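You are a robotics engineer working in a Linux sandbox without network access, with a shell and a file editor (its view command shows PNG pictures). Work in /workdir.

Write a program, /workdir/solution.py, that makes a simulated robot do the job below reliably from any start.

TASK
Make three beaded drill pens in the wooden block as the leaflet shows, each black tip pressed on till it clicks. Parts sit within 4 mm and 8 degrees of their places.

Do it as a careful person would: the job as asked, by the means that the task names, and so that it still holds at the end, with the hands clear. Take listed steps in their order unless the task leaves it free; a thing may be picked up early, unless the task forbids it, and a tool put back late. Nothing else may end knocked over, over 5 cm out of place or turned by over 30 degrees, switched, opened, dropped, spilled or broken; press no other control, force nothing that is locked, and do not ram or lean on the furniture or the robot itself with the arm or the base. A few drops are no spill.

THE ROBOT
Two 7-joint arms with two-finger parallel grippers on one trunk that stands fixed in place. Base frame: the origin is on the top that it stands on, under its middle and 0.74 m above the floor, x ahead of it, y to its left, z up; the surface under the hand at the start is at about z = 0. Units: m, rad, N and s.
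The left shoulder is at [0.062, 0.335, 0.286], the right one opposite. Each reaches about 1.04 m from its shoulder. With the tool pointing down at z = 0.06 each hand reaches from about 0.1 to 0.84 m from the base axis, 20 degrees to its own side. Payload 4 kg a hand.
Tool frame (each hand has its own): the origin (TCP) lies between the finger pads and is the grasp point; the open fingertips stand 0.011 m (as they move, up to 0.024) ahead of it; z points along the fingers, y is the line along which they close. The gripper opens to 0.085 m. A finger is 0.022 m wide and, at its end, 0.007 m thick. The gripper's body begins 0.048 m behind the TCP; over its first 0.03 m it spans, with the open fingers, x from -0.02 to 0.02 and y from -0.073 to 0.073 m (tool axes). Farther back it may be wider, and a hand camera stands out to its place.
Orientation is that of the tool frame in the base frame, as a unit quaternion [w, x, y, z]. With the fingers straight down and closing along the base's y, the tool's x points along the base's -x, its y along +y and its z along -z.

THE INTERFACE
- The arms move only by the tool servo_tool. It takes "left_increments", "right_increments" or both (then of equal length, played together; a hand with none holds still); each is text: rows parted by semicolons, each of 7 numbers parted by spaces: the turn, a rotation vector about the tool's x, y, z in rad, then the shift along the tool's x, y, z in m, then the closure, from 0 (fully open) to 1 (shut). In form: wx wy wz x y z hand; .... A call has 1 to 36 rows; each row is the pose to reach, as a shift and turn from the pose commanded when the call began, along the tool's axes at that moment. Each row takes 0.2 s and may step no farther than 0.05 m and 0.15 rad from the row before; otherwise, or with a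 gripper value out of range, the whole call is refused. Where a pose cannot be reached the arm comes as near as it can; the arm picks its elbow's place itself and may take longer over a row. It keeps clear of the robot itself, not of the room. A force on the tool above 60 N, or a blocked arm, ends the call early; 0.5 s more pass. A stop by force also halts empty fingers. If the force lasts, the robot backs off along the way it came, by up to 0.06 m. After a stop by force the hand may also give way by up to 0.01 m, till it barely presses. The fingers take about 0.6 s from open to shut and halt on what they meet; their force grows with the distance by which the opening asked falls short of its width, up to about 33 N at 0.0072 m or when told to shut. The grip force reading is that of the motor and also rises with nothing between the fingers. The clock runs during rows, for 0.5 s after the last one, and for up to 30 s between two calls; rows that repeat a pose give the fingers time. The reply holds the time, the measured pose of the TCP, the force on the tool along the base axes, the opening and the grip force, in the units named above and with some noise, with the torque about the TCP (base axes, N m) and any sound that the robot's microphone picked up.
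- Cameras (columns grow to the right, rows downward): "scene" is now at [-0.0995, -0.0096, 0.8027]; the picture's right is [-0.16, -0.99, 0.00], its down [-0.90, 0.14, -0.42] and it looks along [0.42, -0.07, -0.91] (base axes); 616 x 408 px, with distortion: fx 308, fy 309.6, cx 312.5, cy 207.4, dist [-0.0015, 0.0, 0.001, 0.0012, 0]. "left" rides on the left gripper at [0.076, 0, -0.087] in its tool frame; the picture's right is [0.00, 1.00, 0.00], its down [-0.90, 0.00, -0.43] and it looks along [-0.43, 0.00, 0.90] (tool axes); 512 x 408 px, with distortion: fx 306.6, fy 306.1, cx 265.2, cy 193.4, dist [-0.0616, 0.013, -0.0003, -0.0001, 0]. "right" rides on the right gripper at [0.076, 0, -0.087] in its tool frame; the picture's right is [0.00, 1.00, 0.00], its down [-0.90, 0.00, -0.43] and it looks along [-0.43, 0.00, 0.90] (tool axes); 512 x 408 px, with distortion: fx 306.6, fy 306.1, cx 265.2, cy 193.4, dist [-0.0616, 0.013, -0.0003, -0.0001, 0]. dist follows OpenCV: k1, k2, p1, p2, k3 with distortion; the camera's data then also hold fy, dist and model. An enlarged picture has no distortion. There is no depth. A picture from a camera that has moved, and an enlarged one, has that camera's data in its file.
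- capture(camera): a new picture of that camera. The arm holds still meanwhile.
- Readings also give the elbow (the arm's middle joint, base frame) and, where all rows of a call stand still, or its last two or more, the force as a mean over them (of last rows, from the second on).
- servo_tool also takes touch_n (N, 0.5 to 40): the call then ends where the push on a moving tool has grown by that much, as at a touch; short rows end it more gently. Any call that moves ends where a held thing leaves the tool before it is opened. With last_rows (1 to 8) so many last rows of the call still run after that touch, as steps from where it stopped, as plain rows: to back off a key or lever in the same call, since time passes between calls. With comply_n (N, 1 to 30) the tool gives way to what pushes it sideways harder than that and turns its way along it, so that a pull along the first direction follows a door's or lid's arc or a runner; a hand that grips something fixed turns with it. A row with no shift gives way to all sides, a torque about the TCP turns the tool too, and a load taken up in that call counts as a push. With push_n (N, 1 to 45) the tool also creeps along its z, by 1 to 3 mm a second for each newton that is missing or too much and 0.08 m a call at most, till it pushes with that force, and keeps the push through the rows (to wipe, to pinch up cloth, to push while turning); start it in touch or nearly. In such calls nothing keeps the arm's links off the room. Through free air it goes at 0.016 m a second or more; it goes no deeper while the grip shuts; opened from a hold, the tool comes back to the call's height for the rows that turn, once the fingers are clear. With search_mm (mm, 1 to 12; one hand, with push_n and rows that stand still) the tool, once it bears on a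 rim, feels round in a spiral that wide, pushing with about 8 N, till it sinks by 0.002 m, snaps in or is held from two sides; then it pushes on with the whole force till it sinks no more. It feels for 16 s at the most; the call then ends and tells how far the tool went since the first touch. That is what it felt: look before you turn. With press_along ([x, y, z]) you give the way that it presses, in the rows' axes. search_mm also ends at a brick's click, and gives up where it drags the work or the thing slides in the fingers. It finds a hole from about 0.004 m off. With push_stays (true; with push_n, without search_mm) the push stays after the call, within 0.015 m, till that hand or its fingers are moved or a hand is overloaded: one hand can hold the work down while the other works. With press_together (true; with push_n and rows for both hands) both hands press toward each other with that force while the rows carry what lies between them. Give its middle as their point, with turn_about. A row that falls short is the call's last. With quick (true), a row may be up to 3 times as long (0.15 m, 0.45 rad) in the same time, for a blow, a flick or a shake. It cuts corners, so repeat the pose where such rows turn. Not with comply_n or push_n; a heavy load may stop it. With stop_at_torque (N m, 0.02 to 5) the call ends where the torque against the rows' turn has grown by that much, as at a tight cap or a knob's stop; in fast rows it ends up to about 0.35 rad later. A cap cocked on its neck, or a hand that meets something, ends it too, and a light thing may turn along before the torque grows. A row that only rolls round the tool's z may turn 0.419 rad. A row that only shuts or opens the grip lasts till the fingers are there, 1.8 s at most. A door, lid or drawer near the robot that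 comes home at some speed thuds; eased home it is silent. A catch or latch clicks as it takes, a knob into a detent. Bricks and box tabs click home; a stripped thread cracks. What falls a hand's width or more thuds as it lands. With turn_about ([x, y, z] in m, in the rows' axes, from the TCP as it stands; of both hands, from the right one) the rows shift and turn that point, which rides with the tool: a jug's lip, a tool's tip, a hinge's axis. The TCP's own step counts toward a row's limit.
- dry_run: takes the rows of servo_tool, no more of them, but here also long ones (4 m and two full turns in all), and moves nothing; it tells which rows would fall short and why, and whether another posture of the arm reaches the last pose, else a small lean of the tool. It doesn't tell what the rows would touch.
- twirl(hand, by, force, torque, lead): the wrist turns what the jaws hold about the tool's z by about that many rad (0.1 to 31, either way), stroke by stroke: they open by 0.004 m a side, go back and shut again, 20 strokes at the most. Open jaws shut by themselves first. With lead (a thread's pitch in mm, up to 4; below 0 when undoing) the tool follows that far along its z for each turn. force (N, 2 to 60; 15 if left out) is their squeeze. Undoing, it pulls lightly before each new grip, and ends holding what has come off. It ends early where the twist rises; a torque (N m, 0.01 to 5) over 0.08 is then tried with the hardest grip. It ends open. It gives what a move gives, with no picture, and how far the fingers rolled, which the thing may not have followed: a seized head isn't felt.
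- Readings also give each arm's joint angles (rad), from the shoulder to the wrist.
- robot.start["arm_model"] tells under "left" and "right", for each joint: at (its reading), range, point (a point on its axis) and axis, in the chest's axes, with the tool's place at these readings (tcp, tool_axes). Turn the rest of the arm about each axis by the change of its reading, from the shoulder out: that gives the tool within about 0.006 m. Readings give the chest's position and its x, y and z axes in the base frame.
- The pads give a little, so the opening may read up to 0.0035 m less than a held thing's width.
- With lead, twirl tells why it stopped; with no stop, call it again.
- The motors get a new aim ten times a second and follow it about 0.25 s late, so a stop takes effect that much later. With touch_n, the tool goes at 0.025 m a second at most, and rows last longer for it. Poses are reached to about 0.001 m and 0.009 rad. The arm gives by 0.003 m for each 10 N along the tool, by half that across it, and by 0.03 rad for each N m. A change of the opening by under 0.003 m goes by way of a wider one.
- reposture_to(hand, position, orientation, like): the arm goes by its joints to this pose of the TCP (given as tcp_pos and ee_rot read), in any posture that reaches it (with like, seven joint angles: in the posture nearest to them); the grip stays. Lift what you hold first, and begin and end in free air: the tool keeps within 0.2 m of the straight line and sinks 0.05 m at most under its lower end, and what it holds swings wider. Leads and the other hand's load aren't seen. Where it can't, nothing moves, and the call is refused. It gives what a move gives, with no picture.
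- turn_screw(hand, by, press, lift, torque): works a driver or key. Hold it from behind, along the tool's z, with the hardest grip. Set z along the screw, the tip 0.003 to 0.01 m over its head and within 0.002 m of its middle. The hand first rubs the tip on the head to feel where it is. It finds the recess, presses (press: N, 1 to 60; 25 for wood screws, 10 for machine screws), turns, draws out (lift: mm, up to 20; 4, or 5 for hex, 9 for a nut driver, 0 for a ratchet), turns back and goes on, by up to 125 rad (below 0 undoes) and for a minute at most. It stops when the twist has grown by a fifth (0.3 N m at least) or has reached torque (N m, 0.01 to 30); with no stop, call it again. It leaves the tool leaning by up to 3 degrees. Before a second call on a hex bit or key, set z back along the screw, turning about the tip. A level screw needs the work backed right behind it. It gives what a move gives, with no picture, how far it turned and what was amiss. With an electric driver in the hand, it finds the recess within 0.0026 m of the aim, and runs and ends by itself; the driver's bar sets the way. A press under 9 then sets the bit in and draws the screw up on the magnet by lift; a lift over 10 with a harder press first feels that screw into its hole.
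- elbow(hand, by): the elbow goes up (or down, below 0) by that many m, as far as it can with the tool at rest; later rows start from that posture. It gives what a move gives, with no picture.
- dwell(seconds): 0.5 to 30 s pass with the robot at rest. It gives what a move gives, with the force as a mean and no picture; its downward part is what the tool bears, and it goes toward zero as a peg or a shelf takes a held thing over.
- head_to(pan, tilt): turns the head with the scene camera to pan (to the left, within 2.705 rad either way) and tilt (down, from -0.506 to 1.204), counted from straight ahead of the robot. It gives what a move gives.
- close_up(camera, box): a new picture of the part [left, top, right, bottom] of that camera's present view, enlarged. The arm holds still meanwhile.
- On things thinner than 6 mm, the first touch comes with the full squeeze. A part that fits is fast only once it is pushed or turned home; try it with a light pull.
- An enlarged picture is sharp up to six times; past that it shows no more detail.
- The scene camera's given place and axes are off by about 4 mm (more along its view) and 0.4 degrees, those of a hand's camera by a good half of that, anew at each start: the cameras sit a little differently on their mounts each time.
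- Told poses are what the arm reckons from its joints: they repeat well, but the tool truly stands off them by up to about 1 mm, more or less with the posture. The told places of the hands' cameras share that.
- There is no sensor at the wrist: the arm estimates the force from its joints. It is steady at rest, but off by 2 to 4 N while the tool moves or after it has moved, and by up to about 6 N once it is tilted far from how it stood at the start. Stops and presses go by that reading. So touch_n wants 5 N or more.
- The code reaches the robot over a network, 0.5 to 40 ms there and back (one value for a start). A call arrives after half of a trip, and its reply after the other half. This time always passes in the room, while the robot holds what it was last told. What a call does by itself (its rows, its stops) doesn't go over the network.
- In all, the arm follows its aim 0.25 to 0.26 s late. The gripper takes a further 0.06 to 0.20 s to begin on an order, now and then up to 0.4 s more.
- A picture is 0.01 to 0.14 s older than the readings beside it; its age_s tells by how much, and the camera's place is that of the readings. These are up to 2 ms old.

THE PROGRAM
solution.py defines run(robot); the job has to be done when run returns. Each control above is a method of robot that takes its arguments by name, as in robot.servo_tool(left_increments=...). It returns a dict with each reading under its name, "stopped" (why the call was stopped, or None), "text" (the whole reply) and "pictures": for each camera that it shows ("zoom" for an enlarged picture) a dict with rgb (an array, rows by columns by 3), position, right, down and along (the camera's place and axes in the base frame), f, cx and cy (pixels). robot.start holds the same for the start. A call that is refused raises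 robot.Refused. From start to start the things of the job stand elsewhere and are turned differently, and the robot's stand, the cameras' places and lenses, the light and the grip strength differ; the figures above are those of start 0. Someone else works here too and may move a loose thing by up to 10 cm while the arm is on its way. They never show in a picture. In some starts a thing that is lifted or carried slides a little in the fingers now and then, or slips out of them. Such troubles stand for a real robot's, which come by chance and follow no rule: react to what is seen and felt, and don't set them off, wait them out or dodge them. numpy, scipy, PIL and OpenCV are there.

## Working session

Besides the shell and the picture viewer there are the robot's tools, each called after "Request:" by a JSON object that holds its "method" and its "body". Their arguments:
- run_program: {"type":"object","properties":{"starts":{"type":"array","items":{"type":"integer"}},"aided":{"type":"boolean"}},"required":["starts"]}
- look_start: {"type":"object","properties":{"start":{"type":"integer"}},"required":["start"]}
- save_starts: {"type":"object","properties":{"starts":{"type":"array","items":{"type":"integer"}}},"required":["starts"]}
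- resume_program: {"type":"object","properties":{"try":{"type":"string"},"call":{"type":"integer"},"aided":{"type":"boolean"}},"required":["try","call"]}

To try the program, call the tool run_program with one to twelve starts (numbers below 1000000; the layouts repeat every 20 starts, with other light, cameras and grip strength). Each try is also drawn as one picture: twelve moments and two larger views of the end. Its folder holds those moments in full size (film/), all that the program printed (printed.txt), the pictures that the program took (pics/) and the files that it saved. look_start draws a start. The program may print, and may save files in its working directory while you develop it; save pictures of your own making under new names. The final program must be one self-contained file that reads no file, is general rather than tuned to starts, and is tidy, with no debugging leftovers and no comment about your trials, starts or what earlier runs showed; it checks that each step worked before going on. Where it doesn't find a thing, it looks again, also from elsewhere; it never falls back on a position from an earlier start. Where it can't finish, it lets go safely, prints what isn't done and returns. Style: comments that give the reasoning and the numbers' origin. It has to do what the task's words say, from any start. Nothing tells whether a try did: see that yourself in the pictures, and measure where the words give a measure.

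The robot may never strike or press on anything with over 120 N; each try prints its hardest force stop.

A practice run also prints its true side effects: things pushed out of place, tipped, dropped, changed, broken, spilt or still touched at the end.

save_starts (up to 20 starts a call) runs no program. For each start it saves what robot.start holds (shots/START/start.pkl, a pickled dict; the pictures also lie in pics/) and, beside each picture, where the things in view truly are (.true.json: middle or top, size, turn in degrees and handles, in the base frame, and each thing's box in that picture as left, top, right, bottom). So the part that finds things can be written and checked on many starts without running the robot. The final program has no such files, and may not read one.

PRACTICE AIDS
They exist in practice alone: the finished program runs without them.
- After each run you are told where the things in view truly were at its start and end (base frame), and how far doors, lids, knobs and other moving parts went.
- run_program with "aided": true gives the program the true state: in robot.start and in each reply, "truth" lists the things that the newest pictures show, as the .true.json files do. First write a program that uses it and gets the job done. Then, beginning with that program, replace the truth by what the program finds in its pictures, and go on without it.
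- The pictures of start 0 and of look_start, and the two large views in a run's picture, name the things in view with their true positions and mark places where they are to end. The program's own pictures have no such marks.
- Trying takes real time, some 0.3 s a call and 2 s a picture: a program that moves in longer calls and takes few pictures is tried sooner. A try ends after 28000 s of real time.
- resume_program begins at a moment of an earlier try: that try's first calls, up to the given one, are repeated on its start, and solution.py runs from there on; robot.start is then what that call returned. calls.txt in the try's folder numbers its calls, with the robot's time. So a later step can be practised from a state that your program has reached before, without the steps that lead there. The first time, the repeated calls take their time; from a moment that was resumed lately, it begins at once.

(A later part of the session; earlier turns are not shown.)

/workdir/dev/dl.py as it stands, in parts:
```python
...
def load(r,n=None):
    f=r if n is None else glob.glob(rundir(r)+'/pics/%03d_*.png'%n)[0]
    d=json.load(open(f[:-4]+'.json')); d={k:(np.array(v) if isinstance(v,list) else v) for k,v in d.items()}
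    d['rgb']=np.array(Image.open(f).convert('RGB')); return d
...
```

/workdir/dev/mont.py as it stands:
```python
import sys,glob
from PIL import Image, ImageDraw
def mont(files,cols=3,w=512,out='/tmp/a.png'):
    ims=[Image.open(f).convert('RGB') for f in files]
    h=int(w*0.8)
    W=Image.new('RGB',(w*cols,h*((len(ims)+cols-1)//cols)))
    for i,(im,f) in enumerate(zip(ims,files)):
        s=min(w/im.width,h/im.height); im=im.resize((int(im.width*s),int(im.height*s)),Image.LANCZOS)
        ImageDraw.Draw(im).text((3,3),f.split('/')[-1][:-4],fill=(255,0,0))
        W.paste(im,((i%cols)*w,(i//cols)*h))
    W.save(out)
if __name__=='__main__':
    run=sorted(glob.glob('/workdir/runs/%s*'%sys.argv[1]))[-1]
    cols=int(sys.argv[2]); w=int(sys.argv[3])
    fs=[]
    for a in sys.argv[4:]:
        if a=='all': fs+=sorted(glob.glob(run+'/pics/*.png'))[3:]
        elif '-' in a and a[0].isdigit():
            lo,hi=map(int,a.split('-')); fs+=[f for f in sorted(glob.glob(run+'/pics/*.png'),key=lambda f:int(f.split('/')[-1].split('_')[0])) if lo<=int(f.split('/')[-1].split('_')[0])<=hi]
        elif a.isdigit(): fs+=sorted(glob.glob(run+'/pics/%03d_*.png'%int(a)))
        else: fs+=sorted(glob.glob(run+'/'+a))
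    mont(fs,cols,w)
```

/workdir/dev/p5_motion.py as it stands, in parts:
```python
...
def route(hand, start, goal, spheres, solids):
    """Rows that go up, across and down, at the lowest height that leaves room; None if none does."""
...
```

View /tmp/a.png

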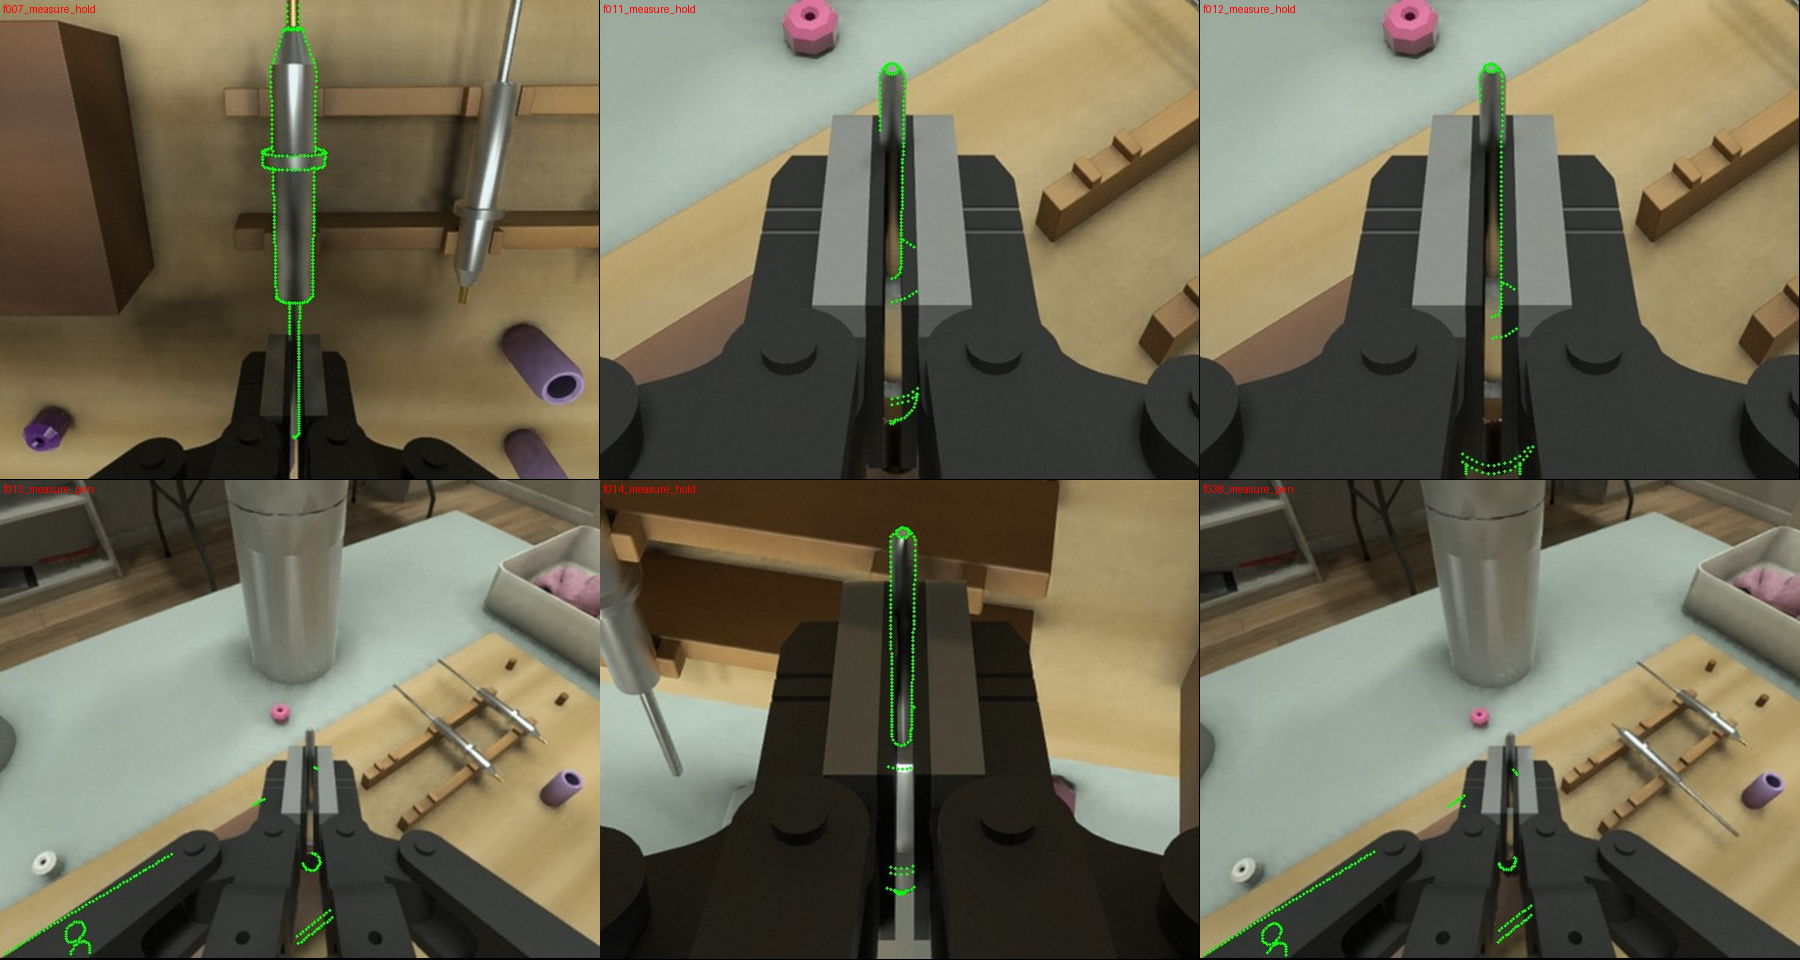

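```bash
cd /workdir; grep -n "survey\|look_at\|stop: [^N]\|reposture" runs/015_start13/trace.txt | cut -c1-170 | sed -n 1,200p | awk 'NR>8' | grep -v "mm \[ *-\?0\.[0-9]* *-\?0\.[0-9]* " | head -50; ls runs/015_start13 | grep -v "^f[0-9]"; sed -n 218,232p runs/015_start13/calls.txt | cut -c1-200; ls runs/015_start13/film
```

```text
110: 330.8    fit#46 survey block n=1 score 0.07 mm [11.7 -0.7  0. ] deg [ 0.   0.  -0.9]
112: 330.8    fit#48 survey block n=1 score 0.76 mm [-1.1 -1.1 -0. ] deg [-0.  0. -0.]
114: 354.6 look_at left [120.9 472.7  15.7] 
121: 373.2    fit#51 survey board n=1 score 0.73 mm [ 0.4 27.8  0. ] deg [0. 0. 0.]
125: 409.6 look_at left [427.7 539.9   8.9] 
136: 466.4 look_at left [418.5 532.1  15.3] 
146: 512.4 look_at left [417.5 533.9   8.9] 
158: 561.7 look_at left [418.  534.    9.2] 
170: 616.6 look_at left [417.9 533.3   9.5] 
182: 665.3 look_at left [417.9 534.1   9.2] 
194: 718.4 look_at left [418.1 533.5   9.2] 
207: 765.2 look_at left [417.7 533.8   9.3] 
219: 811.1 look_at left [418.  533.8   9.2] 
231: 857.8 look_at left [417.9 533.8   9.2] 
243: 904.3 look_at left [417.9 533.6   9.3] 
255: 942.5 look_at left [417.9 534.1   9.2] 
267: 983.9 look_at left [418.  534.1   9.1] 
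279:1027.2 look_at left [417.9 533.7   9.1] 
292:1081.2 look_at right [493.5  34.9   8.2] 
309:1125.5    call 561 reposture_to l {} stop: None z 81.0 F [0.2 1.2 1.4] w 37.1
calls.txt
film
film.png
fits.pkl
pics
printed.txt
solution.py
trace.txt
218 314.7 s servo_tool
219 315.7 s servo_tool
220 317.2 s servo_tool
221 317.9 s servo_tool
222 318.0 s close_up
223 323.0 s servo_tool
224 323.8 s servo_tool
225 324.5 s servo_tool
226 324.6 s close_up
227 324.9 s capture
228 330.8 s servo_tool
229 330.8 s capture
230 330.9 s close_up
231 330.9 s close_up
232 330.9 s close_up
00_0s.png
01_61s.png
02_108s.png
03_184s.png
04_304s.png
05_431s.png
06_581s.png
07_734s.png
08_829s.png
09_919s.png
10_1044s.png
11_1229s.png
```

```bash
cd /workdir; python dev/mont.py 015_start13 3 600 'film/00*' 'film/04*' 'film/05*' 'film/10*' 'film/11*' 'pics/227*'; ls runs/015_start13/pics | sed -n 1,400p | tr '\n' ' ' | cut -c1-1500
```

```text
000_left.json 000_left.png 000_right.json 000_right.png 000_scene.json 000_scene.png 005_zoom.json 005_zoom.png 006_zoom.json 006_zoom.png 007_zoom.json 007_zoom.png 008_zoom.json 008_zoom.png 015_right.json 015_right.png 018_scene.json 018_scene.png 019_zoom.json 019_zoom.png 020_zoom.json 020_zoom.png 021_zoom.json 021_zoom.png 022_zoom.json 022_zoom.png 023_zoom.json 023_zoom.png 024_zoom.json 024_zoom.png 025_zoom.json 025_zoom.png 026_zoom.json 026_zoom.png 027_zoom.json 027_zoom.png 033_zoom.json 033_zoom.png 047_zoom.json 047_zoom.png 060_scene.json 060_scene.png 061_zoom.json 061_zoom.png 062_zoom.json 062_zoom.png 063_zoom.json 063_zoom.png 064_zoom.json 064_zoom.png 065_zoom.json 065_zoom.png 066_zoom.json 066_zoom.png 067_zoom.json 067_zoom.png 068_zoom.json 068_zoom.png 069_zoom.json 069_zoom.png 075_zoom.json 075_zoom.png 092_zoom.json 092_zoom.png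 093_right.json 093_right.png 103_zoom.json 103_zoom.png 109_zoom.json 109_zoom.png 122_zoom.json 122_zoom.png 138_zoom.json 138_zoom.png 149_zoom.json 149_zoom.png 150_right.json 150_right.png 159_zoom.json 159_zoom.png 165_zoom.json 165_zoom.png 178_zoom.json 178_zoom.png 183_zoom.json 183_zoom.png 197_zoom.json 197_zoom.png 211_zoom.json 211_zoom.png 212_right.json 212_right.png 220_zoom.json 220_zoom.png 226_zoom.json 226_zoom.png 238_zoom.json 238_zoom.png 239_zoom.json 239_zoom.png 250_zoom.json 250_zoom.png 255_zoom.json 255_zoom.png 256_right.json 256_right.png 258_scene.json 258_scene.png 259_zoom.json 259_zoom
```

View /tmp/a.png

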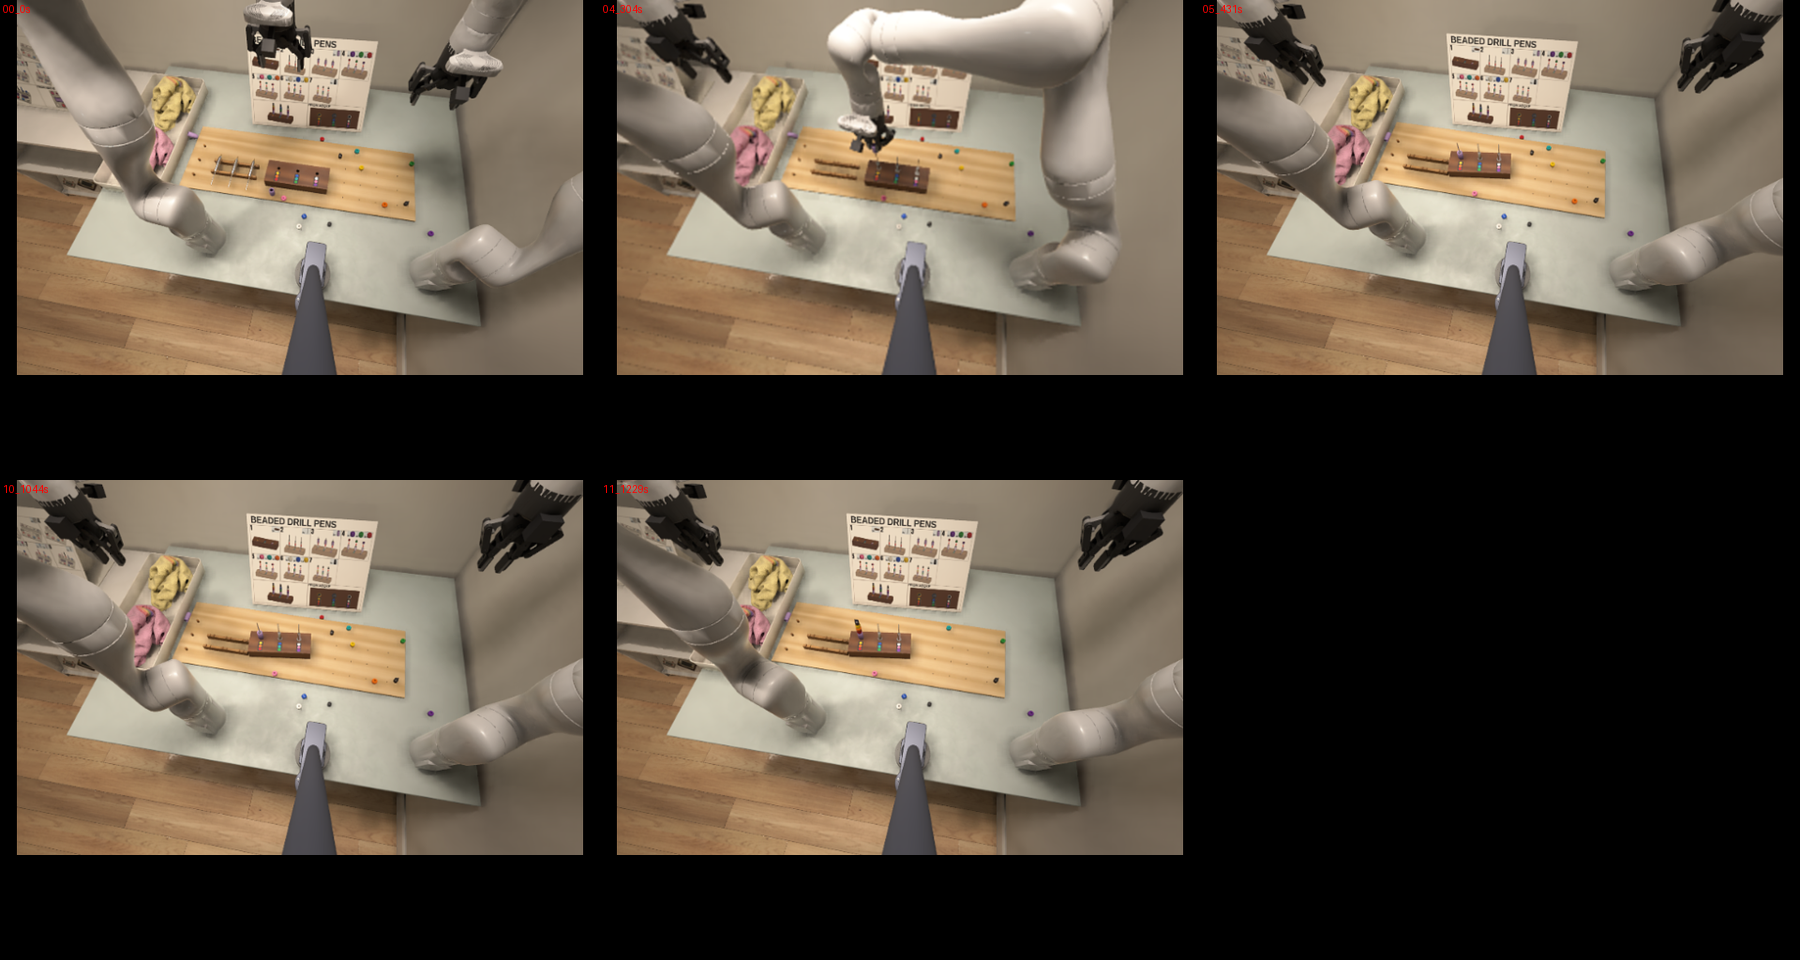

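```bash
cd /workdir; cat dev/off.py dev/tplan.py dev/tp.sh; python - <<'E'
import pickle,numpy as np
np.set_printoptions(precision=3,suppress=True)
o=pickle.load(open('dev/odd.pkl','rb'))
print(type(o), len(o))
for k,v in (o.items() if isinstance(o,dict) else enumerate(o)): print(k, v if not hasattr(v,'shape') else (v[:3,3],v[:3,2]))
E
```

```text
# offline stand-in for the robot, to exercise the planner on the true layouts
exec(open('/workdir/dev/lg.py').read())
class Fake:
    Refused=KeyError
    def __init__(s,n): s.start=pickle.load(open(f'/workdir/shots/{n}/start.pkl','rb'))
def setq(arms,h,T):
    r=dict(arms.reply); r[h+'_tcp_pos']=T[:3,3]; r[h+'_ee_rot']=Rotation.from_matrix(T[:3,:3]).as_quat()[[3,0,1,2]]; r[h+'_joint angles']=inverse(h,T)[0]; arms.reply=r
def truth_parts(things):
    out=[]
    for t in things:
        c=t['name'].split()[0]
        if c not in SHAPE_OF or 'tilt' not in t: continue
        if c=='silver': R=frame_along(-X,Z) if t['tilt']>45 else np.eye(3)
        elif t['tilt'] in (0,180): R=turn(Z,np.radians(t['yaw']+90*(c=='black')))
        else:
            a=np.radians(min(t['tilt'],180-t['tilt'])); R=frame_along(np.sin(a)*(Y if c=='lilac' and a<1.4 else X)+np.cos(a)*Z,Z)@turn(Z,SHAPE_OF[c].period/2)
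        out.append(Part(c,pose(t['centre'],R)))
    return out
def world(n):
    things=json.load(open(f'/workdir/shots/{n}/pics/000_scene.true.json'))['things']
    b=things[0]['centre']; F=pose([b[0]+0.029,b[1]-0.280,0])
    arms=Arms(Fake(n)); fb=find_block(View(arms.reply['pictures']['scene']),BENCH_MODEL); fl=find_leaflet(View(arms.reply['pictures']['scene']),fb.frame)
    if gap(fb.frame,F)[0]>0.012 or fl.score<0.4: print('!! bench',fb.score,(fb.frame-F)[:3,3],fl.score)
    arms.bench=Bench(F,F,F@np.linalg.inv(fb.frame)@fl.frame,truth_parts(things))
    for c,f in pickle.load(open('/workdir/dev/odd.pkl','rb')).get(n,[]):
        arms.bench.loose=[p for p in arms.bench.loose if gap(p.frame,f)[0]>0.01]+[Part(c,f)]
    for h in HANDS: setq(arms,h,REST[h])
    return arms
exec(open('/workdir/dev/off.py').read())
for n in (map(int,sys.argv[1:]) if len(sys.argv)>1 else range(20)):
    arms=world(n); b=arms.bench; t0=time.time(); out=[]
    for step in STEPS:
        for pen in (0,1,2):
            c=step[pen]; sh=SHAPE_OF[c]; ps=[p for p in b.loose if p.colour==c]
            if ps:
                p=min(ps,key=lambda p:p.position[1])
                for k in range(3):
                    t1=time.time(); pl=plan_for(arms,p,pen); t1=time.time()-t1
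                    if pl is None: out.append(f'NO {c} {(b.local(BOARD,p.position)*1000).round()} {p.axis[2]:.1f} {t1:.0f}s'); break
                    h=pl.hand; setq(arms,other(h),REST[other(h)]); hold=np.linalg.inv(pl.pick)@p.frame; S=arms.obstacles(h,p)
                    W,cs,js=placings(h,pl.goal,hold,pl.width,S); T=W[np.argmin(cs+0.25*abs(js-inverse(h,pl.pick)[0]).max(-1))]
                    ok=route(h,shifted(pl.pick,0.04*Z),shifted(T,pl.goal.rise*Z),np.vstack([hand_spheres(pl.width),sh.spheres(hold)]),S)
                    setq(arms,h,standoff(T))
                    if not route(h,standoff(T),REST[h],hand_spheres(0.03),S): out.append('NOREST')
                    if sh is BARREL or tilt_of(pl.pick)>0.3 or tilt_of(T)>0.3 or not ok or pl.cost>5 or pl.goal.pen is None:
                        m=apply(hold,[[0,0,np.mean([q for q in sh.stretches if q[0]==pl.width][0][1:])]])[0]
                        out.append(f'{c[:3]} {h[0]} {pl.cost:.1f} {"w%.0f "%(pl.width*1000) if sh is BARREL else ""}t{np.degrees(tilt_of(pl.pick)):.0f}/{np.degrees(tilt_of(T)):.0f} ({m[0]*1000:.0f},{(fingertips(pl.width)-m[2])*1000:.0f})'+(' ->LAY' if pl.goal.pen is None else '')+('' if ok else ' NOROUTE')+(f' {t1:.0f}s' if t1>3 else ''))
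                    if pl.goal.pen is not None: break
                    p.frame=T@hold
                b.loose.remove(p)
            b.pens[pen].append(Part(c,b.seat(pen,sh)))
    print(n,'%.0fs'%(time.time()-t0),'; '.join(out),flush=True)
(OMP_NUM_THREADS=1 timeout 500 python /workdir/dev/tplan.py 0 1 2 3 4 5 6 7 8 9 > /tmp/o1 2>&1 &  OMP_NUM_THREADS=1 timeout 500 python /workdir/dev/tplan.py 10 11 12 13 14 15 16 17 18 19 > /tmp/o2 2>&1; wait); cat /tmp/o1 /tmp/o2
<class 'dict'> 7
1 [('lilac', array([[ 0.009,  0.994,  0.112,  0.371],
       [-0.671, -0.077,  0.737,  0.363],
       [ 0.741, -0.082,  0.666,  0.017],
       [ 0.   ,  0.   ,  0.   ,  1.   ]]))]
3 [('purple', array([[ 0.017,  0.062,  0.998,  0.203],
       [-0.258, -0.964,  0.064, -0.136],
       [ 0.966, -0.259, -0.   ,  0.008],
       [ 0.   ,  0.   ,  0.   ,  1.   ]])), ('lilac', array([[ 0.347,  0.938, -0.009,  0.468],
       [-0.48 ,  0.186,  0.858,  0.362],
       [ 0.806, -0.293,  0.514,  0.014],
       [ 0.   ,  0.   ,  0.   ,  1.   ]]))]
4 [('purple', array([[-0.005, -0.025,  1.   ,  0.192],
       [-0.259, -0.966, -0.026, -0.137],
       [ 0.966, -0.259, -0.002,  0.008],
       [ 0.   ,  0.   ,  0.   ,  1.   ]]))]
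5 [('blue', array([[ 0.254,  0.946,  0.201,  0.213],
       [-0.051, -0.194,  0.98 , -0.42 ],
       [ 0.966, -0.259, -0.002,  0.008],
       [ 0.   ,  0.   ,  0.   ,  1.   ]])), ('teal', array([[ 0.417, -0.327, -0.848,  0.207],
       [ 0.456,  0.882, -0.115, -0.234],
       [ 0.786, -0.339,  0.517,  0.009],
       [ 0.   ,  0.   ,  0.   ,  1.   ]]))]
8 [('lilac', array([[ 0.009,  0.213,  0.977,  0.495],
       [ 0.004, -0.977,  0.213,  0.11 ],
       [ 1.   ,  0.002, -0.01 ,  0.008],
       [ 0.   ,  0.   ,  0.   ,  1.   ]]))]
12 [('teal', array([[ 0.045,  0.122, -0.991,  0.2  ],
       [ 0.38 ,  0.916,  0.13 , -0.023],
       [ 0.924, -0.382, -0.005,  0.009],
       [ 0.   ,  0.   ,  0.   ,  1.   ]])), ('lilac', array([[ 0.002,  1.   ,  0.021,  0.459],
       [-0.402, -0.018,  0.915,  0.562],
       [ 0.916, -0.01 ,  0.402,  0.014],
       [ 0.   ,  0.   ,  0.   ,  1.   ]]))]
13 [('blue', array([[ 0.172,  0.622,  0.764,  0.175],
       [-0.192, -0.739,  0.646,  0.052],
       [ 0.966, -0.258, -0.008,  0.008],
       [ 0.   ,  0.   ,  0.   ,  1.   ]])), ('lilac', array([[ 0.631,  0.753, -0.185,  0.421],
       [-0.439,  0.544,  0.715,  0.513],
       [ 0.639, -0.37 ,  0.674,  0.017],
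       [ 0.   ,  0.   ,  0.   ,  1.   ]]))]
```

```bash
cd /workdir
sh dev/tp.sh
```

```text
0 6s sil r 3.9 w3 t30/60 (-0,5); sil r 3.9 w3 t31/60 (0,5); sil r 5.1 w3 t36/60 (0,5)
1 7s sil r 4.3 w3 t30/60 (-4,10); sil r 3.5 w3 t30/60 (0,5); sil r 4.0 w3 t31/60 (0,5); lil l 5.3 t18/60 (-2,5); whi r 4.3 t30/30 (6,2)
2 17s sil r 1.5 w3 t0/0 (0,8) ->LAY; sil r 4.5 w3 t27/65 (0,9); sil r 2.6 w3 t10/5 (-0,9) ->LAY 4s; sil r 4.0 w3 t33/60 (-0,5); sil r 2.9 w3 t20/10 (-0,10) ->LAY 4s; sil r 4.6 w3 t31/60 (0,10)
3 38s sil r 4.0 w3 t30/60 (-0,5); sil r 3.4 w3 t30/60 (-0,5); sil r 4.0 w3 t31/60 (0,5); lil r 2.9 t26/7 (0,4) ->LAY 15s; lil l 6.8 t40/50 (0,1); pur l 9.8 t30/60 (-4,2) 16s
4 17s sil r 4.6 w3 t22/70 (-2,9); sil r 0.3 w3 t0/0 (0,10) ->LAY 4s; sil r 4.6 w3 t36/60 (0,5); sil r 1.8 w3 t10/5 (-0,6) ->LAY 4s; sil r 4.7 w3 t33/60 (0,5); pur l 7.8 t55/35 (-6,2)
5 28s sil r 3.9 w3 t30/60 (-0,5); sil r 3.9 w3 t31/60 (0,5); sil r 5.1 w3 t36/60 (0,5); red r 3.7 t30/30 (6,4); tea l 7.0 t11/50 (8,2); blu l 9.1 t50/40 (-4,2) 20s
6 26s sil r 1.5 w3 t0/0 (0,8) ->LAY 4s; sil r 4.5 w3 t31/60 (0,10); sil r 2.1 w3 t10/5 (-0,9) ->LAY 5s; sil r 4.0 w3 t33/60 (-0,5); sil r 2.9 w3 t20/10 (-0,10) ->LAY 7s; sil r 5.4 w3 t36/60 (-6,9)
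7 13s sil r 4.3 w3 t30/60 (-0,10); sil r 5.1 w3 t36/60 (0,5); sil r 0.4 w3 t0/0 (0,10) ->LAY 6s; sil r 4.4 w3 t30/60 (0,10)
8 7s sil r 3.9 w3 t30/60 (-0,5); sil r 3.9 w3 t31/60 (0,5); sil r 5.1 w3 t36/60 (0,5); lil r 6.4 t29/60 (-4,3)
9 8s sil r 3.9 w3 t30/60 (-0,5); sil r 3.9 w3 t31/60 (0,5); sil r 5.1 w3 t36/60 (0,5); lil l 7.6 t12/60 (-6,5)
10 8s sil r 3.9 w3 t30/60 (-0,5); sil r 3.9 w3 t31/60 (0,5); sil r 5.1 w3 t36/60 (0,5); red l 9.0 t45/45 (8,2) ->LAY
11 12s sil r 4.0 w3 t20/70 (-0,10); sil r 5.4 w3 t32/65 (-0,5); sil r 0.4 w3 t0/0 (0,10) ->LAY 6s; sil r 4.6 w3 t31/60 (0,5)
12 12s sil r 5.9 w3 t25/75 (0,9) NOROUTE; sil r 1.9 w3 t10/5 (-0,10) ->LAY; sil r 4.4 w3 t29/65 (-0,9); sil r 2.6 w3 t20/10 (0,6) ->LAY; sil r 5.1 w3 t32/65 (-0,5); lil l 6.5 t55/60 (-4,5); tea r 7.6 t35/55 (6,3)
13 46s sil r 4.6 w3 t10/80 (0,10); sil r 0.4 w3 t0/0 (0,10) ->LAY 3s; sil r 4.3 w3 t18/75 (0,5); sil r 2.8 w3 t11/7 (-0,10) ->LAY 6s; sil r 6.1 w3 t29/65 (-0,9); lil l 4.1 t34/11 (-0,2) ->LAY 11s; lil r 6.6 t30/60 (2,1); pur r 4.3 t30/30 (6,4); blu r 2.2 t0/0 (2,3) ->LAY 14s; blu r 7.7 t50/40 (-4,2)
14 17s sil r 4.4 w3 t10/80 (0,10); sil r 0.4 w3 t0/0 (0,10) ->LAY 4s; sil r 4.3 w3 t18/75 (0,5); sil r 2.0 w3 t11/7 (-0,10) ->LAY 6s; sil r 4.0 w3 t33/60 (-0,5)
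15 24s sil r 1.5 w3 t0/0 (0,8) ->LAY; sil r 4.6 w3 t22/70 (0,10); sil r 2.5 w3 t18/16 (0,8) ->LAY 5s; sil r 5.8 w3 t25/70 (-2,10); sil r 3.0 w3 t25/16 (-0,7) ->LAY 5s; sil r 4.7 w3 t33/60 (0,5)
16 8s sil r 3.9 w3 t30/60 (-0,5); sil r 3.9 w3 t31/60 (0,5); sil r 5.1 w3 t36/60 (0,5); gre r 7.2 t30/30 (8,4); whi r 5.8 t30/30 (8,2)
17 10s sil r 3.9 w3 t30/60 (-0,5); sil r 3.9 w3 t31/60 (0,5); sil r 5.1 w3 t36/60 (0,5); lil r 5.8 t51/60 (-2,7); tea r 5.1 t30/30 (6,2); pin r 6.0 t30/30 (8,4)
18 17s sil r 4.9 w3 t31/60 (4,2); sil r 1.0 w3 t0/0 (0,8) ->LAY 4s; sil r 4.7 w3 t40/55 (-0,5); sil r 2.0 w3 t10/5 (-0,9) ->LAY 6s; sil r 4.1 w3 t33/60 (-0,9)
19 21s sil r 4.4 w3 t10/80 (0,10); sil r 0.4 w3 t0/0 (0,10) ->LAY 4s; sil r 4.3 w3 t18/75 (0,5); sil r 2.8 w3 t11/7 (-0,10) ->LAY 8s; sil r 4.2 w3 t33/60 (0,5); red r 3.6 t0/45 (6,3)
```

```bash
cd /workdir; grep -n "bla\[.*L:1.00\|bla.*None" runs/015_start3/trace.txt | cut -c1-160 | grep -v notice | head -5; grep -n "inspect tip" runs/015_start3/trace.txt | cut -c1-150 | head -14; grep -h notice runs/015_start4/trace.txt | head -1 | cut -c1-700;  grep -h notice runs/015_start3/trace.txt | head -1 | cut -c1-700; cat dev/lg.py | head -30; cat shots/3/pics/000_scene.true.json | python -c "
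import json,sys
for t in json.load(sys.stdin)['things']: print(t['name'],t.get('centre'),t.get('tilt'))"
```

```text
248: 718.3 plan_for bla[199, -366, 7]L:0.43 -> None [7s cpu]
256: 730.8 inspect True bla[203, -367, 7]L:1.00 
257: 730.8 plan_for bla[203, -367, 7]L:1.00 -> None [7s cpu]
262: 744.9 plan_for bla[203, -367, 7]L:1.00 -> None [6s cpu]
268: 760.3 inspect True bla[203, -367, 7]L:1.00 
219: 661.1    fit#79 inspect tip n=8 score 0.71 mm [0.7 1.  0. ] deg [ -0.   -0.  -18.6]
234: 692.3    fit#83 inspect tip n=8 score 0.72 mm [ 1.1  1.9 -0. ] deg [ -0.   -0.  -17.4]
250: 730.8    fit#87 inspect tip n=8 score 0.17 mm [ 8.6 -4.4 -0. ] deg [-0.  -0.  -8.5]
251: 730.8    fit#88 inspect tip n=8 score 0.25 mm [10.8 -4.1 -0.1] deg [ 0.  -0.   7.4]
252: 730.8    fit#89 inspect tip n=24 score 0.29 mm [-0.3  2.6 -0.6] deg [18.2  0.6 22. ]
253: 730.8    fit#90 inspect tip n=24 score 0.51 mm [-0.1  1.  -3.4] deg [-6.1  0.6 30.5]
254: 730.8    fit#91 inspect tip n=24 score 0.30 mm [-4.  -2.6 -6.6] deg [-9.5 16.8 11.2]
255: 730.8    fit#92 inspect tip n=24 score 0.32 mm [-4.3 -3.5  4.7] deg [40.2 -3.1 13.6]
264: 760.3    fit#95 inspect tip n=8 score 0.18 mm [ 6.2 -4.6 -0.1] deg [ 0.  -0.   3.9]
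265: 760.3    fit#96 inspect tip n=8 score 0.31 mm [ 6.9 -5.8 -0.2] deg [ 0.  -0.  24.4]
266: 760.3    fit#97 inspect tip n=24 score 0.25 mm [-0.1  0.6  1.1] deg [43.5  0.9 16.9]
267: 760.3    fit#98 inspect tip n=24 score 0.57 mm [ 0.2 -0.7  0.3] deg [-36.1  -2.9 -18. ]
276: 789.4    fit#101 inspect tip n=8 score 0.18 mm [ 9.3 -3.2 -0.1] deg [ -0.   -0.  -15.9]
277: 789.4    fit#102 inspect tip n=8 score 0.25 mm [ 8.3 -3.4 -0.1] deg [0.  0.  5.1]
  22.4 notice lil[408,416,26]:0.77 bla[348,-136,21]:0.64 bla[412,-106,21]:0.61 lil[164,250,17]:0.57 bla[195,-37,7]L:0.48 sil[287,376,34]L:0.48 sil[287,256,34]L:0.47 pin[459,-160,16]:0.47 red[386,-241,17]:0.44 gre[448,-318,8]:0.43 lil[482,291,17]:0.43 sil[287,316,34]L:0.42 blu[461,-26,17]:0.41 yel[292,-244,16]:0.39 ora[470,245,16]:0.39 whi[410,64,17]:0.38 tea[353,-320,7]:0.38 pur[189,-136,11]L:0.35 [14s cpu]
  28.8 notice lil[421,55,26]:0.61 lil[464,234,26]:0.59 bla[462,-230,21]:0.55 bla[435,-421,21]:0.53 red[466,-152,16]:0.53 sil[287,106,34]L:0.49 sil[286,226,34]L:0.48 ora[460,95,15]:0.46 sil[287,166,33]L:0.45 gre[232,-334,17]:0.44 blu[474,-46,17]:0.43 bla[199,-366,7]L:0.43 yel[441,-87,16]:0.41 lil[473,365,9]L:0.40 pur[203,-135,8]L:0.40 pin[353,-350,16]:0.39 whi[204,-200,8]:0.36 tea[183,-269,6]:0.34 [14s cpu]
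# helpers for logs that experiment runs saved
import pickle,glob,json,time,sys
for f in sorted(glob.glob('/workdir/dev/p[0-8]*.py')): exec(open(f).read())
from PIL import Image
np.set_printoptions(precision=3, suppress=True, linewidth=170)
def log(r): return pickle.load(open((glob.glob(f'/workdir/runs/{r}/log.pkl') or sorted(glob.glob(f'/workdir/runs/{r}*/log.pkl')))[-1],'rb'))
def sheet(ims,cols=3,w=512,out='/tmp/a.png',tags=None):
    h=max(int(w*im.shape[0]/im.shape[1]) for im in ims); rows=-(-len(ims)//cols); W=np.zeros((rows*h,cols*w,3),np.uint8)
    for i,im in enumerate(ims):
        if im.ndim==2: im=np.dstack([im]*3)
        im=cv2.resize(np.ascontiguousarray(im).astype(np.uint8),(w,int(w*im.shape[0]/im.shape[1])),interpolation=cv2.INTER_AREA if w<im.shape[1] else cv2.INTER_CUBIC)
        if tags: cv2.putText(im,str(tags[i]),(3,13),0,0.45,(255,0,0),1)
        W[i//cols*h:i//cols*h+im.shape[0],i%cols*w:i%cols*w+w]=im
    Image.fromarray(W).save(out)
def overlay(view,items,cover=(),im=None,col=(0,255,0)):
    im=view.rgb.copy() if im is None else im
    for m,f in items:
        p,_,w=m.seen(f,view,cover)
        for u in view.project(p): cv2.circle(im,(int(round(u[0])),int(round(u[1]))),1,col,-1)
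    return im
STARTS=(1,2,3,4,5,7,8,12,13,18)
CAL=pickle.load(open('/workdir/dev/cal.pkl','rb'))
silver pen barrel [0.286, 0.225, 0.034] 90
lilac pen grip [0.468, 0.362, 0.014] 60
red bead [0.467, -0.152, 0.017] 0
orange bead [0.46, 0.094, 0.016] 0
yellow bead [0.441, -0.087, 0.017] 0
silver pen barrel [0.286, 0.165, 0.034] 90
lilac pen grip [0.421, 0.054, 0.026] 0
green bead [0.234, -0.335, 0.017] 0
teal bead [0.186, -0.27, 0.007] 0
blue bead [0.474, -0.046, 0.017] 0
silver pen barrel [0.286, 0.105, 0.034] 90
lilac pen grip [0.463, 0.233, 0.026] 0
purple bead [0.203, -0.136, 0.008] 90
pink bead [0.354, -0.35, 0.016] 0
white bead [0.205, -0.201, 0.008] 0
black placer tip [0.437, -0.421, 0.021] 0
```

```bash
cd /workdir; python dev/mont.py 015_start3 3 500 'f090*' 'f098*' 'f092*' ; ls runs/015_start3/f0[89]* | head -30 | tr '\n' ' '; grep -n "inspect True bla" runs/015_start3/trace.txt | cut -c1-100;  grep -n "inspect tip n=24" runs/015_start3/trace.txt | cut -c1-110 | awk '$7>0.45'
```

```text
runs/015_start3/f080_measure_hold.jpg runs/015_start3/f081_measure_pen.jpg runs/015_start3/f082_look_on_pen.jpg runs/015_start3/f083_inspect.jpg runs/015_start3/f084_measure_hold.jpg runs/015_start3/f085_measure_pen.jpg runs/015_start3/f086_look_on_pen.jpg runs/015_start3/f087_inspect.jpg runs/015_start3/f088_inspect.jpg runs/015_start3/f089_inspect.jpg runs/015_start3/f090_inspect.jpg runs/015_start3/f091_inspect.jpg runs/015_start3/f092_inspect.jpg runs/015_start3/f093_survey.jpg runs/015_start3/f094_survey.jpg runs/015_start3/f095_inspect.jpg runs/015_start3/f096_inspect.jpg runs/015_start3/f097_inspect.jpg runs/015_start3/f098_inspect.jpg runs/015_start3/f099_survey.jpg 220: 661.1 inspect True bla[463, -229, 21]:1.00 
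235: 692.3 inspect True bla[436, -419, 21]:1.00 
256: 730.8 inspect True bla[203, -367, 7]L:1.00 
268: 760.3 inspect True bla[203, -367, 7]L:1.00 
282: 789.4 inspect True bla[210, -373, 7]L:1.00 
302: 837.0 inspect True bla[203, -368, 7]L:1.00 
314: 865.0 inspect True bla[203, -368, 7]L:1.00 
328: 893.5 inspect True bla[210, -373, 7]L:1.00 
348: 927.6 inspect True bla[202, -369, 1]L:1.00 
252: 730.8    fit#89 inspect tip n=24 score 0.29 mm [-0.3  2.6 -0.6] deg [18.2  0.6 22. ]
253: 730.8    fit#90 inspect tip n=24 score 0.51 mm [-0.1  1.  -3.4] deg [-6.1  0.6 30.5]
254: 730.8    fit#91 inspect tip n=24 score 0.30 mm [-4.  -2.6 -6.6] deg [-9.5 16.8 11.2]
255: 730.8    fit#92 inspect tip n=24 score 0.32 mm [-4.3 -3.5  4.7] deg [40.2 -3.1 13.6]
266: 760.3    fit#97 inspect tip n=24 score 0.25 mm [-0.1  0.6  1.1] deg [43.5  0.9 16.9]
267: 760.3    fit#98 inspect tip n=24 score 0.57 mm [ 0.2 -0.7  0.3] deg [-36.1  -2.9 -18. ]
278: 789.4    fit#103 inspect tip n=24 score 0.27 mm [-0.   0.   1.9] deg [22.   0.2 31.2]
279: 789.4    fit#104 inspect tip n=24 score 0.54 mm [-0.2  0.5  9.7] deg [ -4.3   0.2 -17.5]
280: 789.4    fit#105 inspect tip n=24 score 0.34 mm [-2.2 -2.2 -2.4] deg [-10.8  15.3  -1.2]
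281: 789.4    fit#106 inspect tip n=24 score 0.34 mm [-3.5  1.7  0.5] deg [13.8 -8.6  2.6]
292: 825.8    fit#110 inspect tip n=24 score 0.25 mm [-0.2  1.  -7.5] deg [ 2.2  0.9 21.1]
293: 825.8    fit#111 inspect tip n=24 score 0.26 mm [ 2.6 -2.7 -6.2] deg [-29.3   6.4  15.6]
300: 837.0    fit#114 inspect tip n=24 score 0.25 mm [ 0.   1.  -3.8] deg [-9.5 -1.2  7.7]
301: 837.0    fit#115 inspect tip n=24 score 0.62 mm [-0.  -0.2 -4.4] deg [ -6.9  -0.3 -24.6]
312: 865.0    fit#120 inspect tip n=24 score 0.22 mm [ 0.1  0.3 -0.5] deg [13.  -0.5 16.5]
313: 865.0    fit#121 inspect tip n=24 score 0.58 mm [0.1 0.3 0.1] deg [ -5.3  -1.5 -20.9]
324: 893.5    fit#126 inspect tip n=24 score 0.28 mm [-0.2  1.  -0.5] deg [-4.3 -1.4 32.9]
325: 893.5    fit#127 inspect tip n=24 score 0.51 mm [-0.2  0.2  9.3] deg [ -3.5   0.5 -13.9]
326: 893.5    fit#128 inspect tip n=24 score 0.35 mm [-2.5 -3.1 -2.8] deg [-10.7  14.6  -5.9]
327: 893.5    fit#129 inspect tip n=24 score 0.36 mm [-1.   0.1  0.5] deg [-4.3 13.  -6.9]
337: 922.1    fit#133 inspect tip n=24 score 0.26 mm [-0.   3.2 -6.3] deg [24.4 -0.4 24.2]
338: 922.1    fit#134 inspect tip n=24 score 0.28 mm [ 0.7  5.2 -8.4] deg [23.8 -8.5 10. ]
344: 927.6    fit#137 inspect tip n=24 score 0.22 mm [-0.3 -9.   3.7] deg [-9.4 -0.7 24.2]
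345: 927.6    fit#138 inspect tip n=24 score 0.22 mm [ -0.5   4.5 -18. ] deg [23.5  0.9 -4. ]
346: 927.6    fit#139 inspect tip n=24 score 0.43 mm [-5.3  2.2 -9.5] deg [ -7.5 -20.7  11.1]
347: 927.6    fit#140 inspect tip n=24 score 0.75 mm [ -3.    0.5 -14.4] deg [ 25.4 -49.1   2.3]
```

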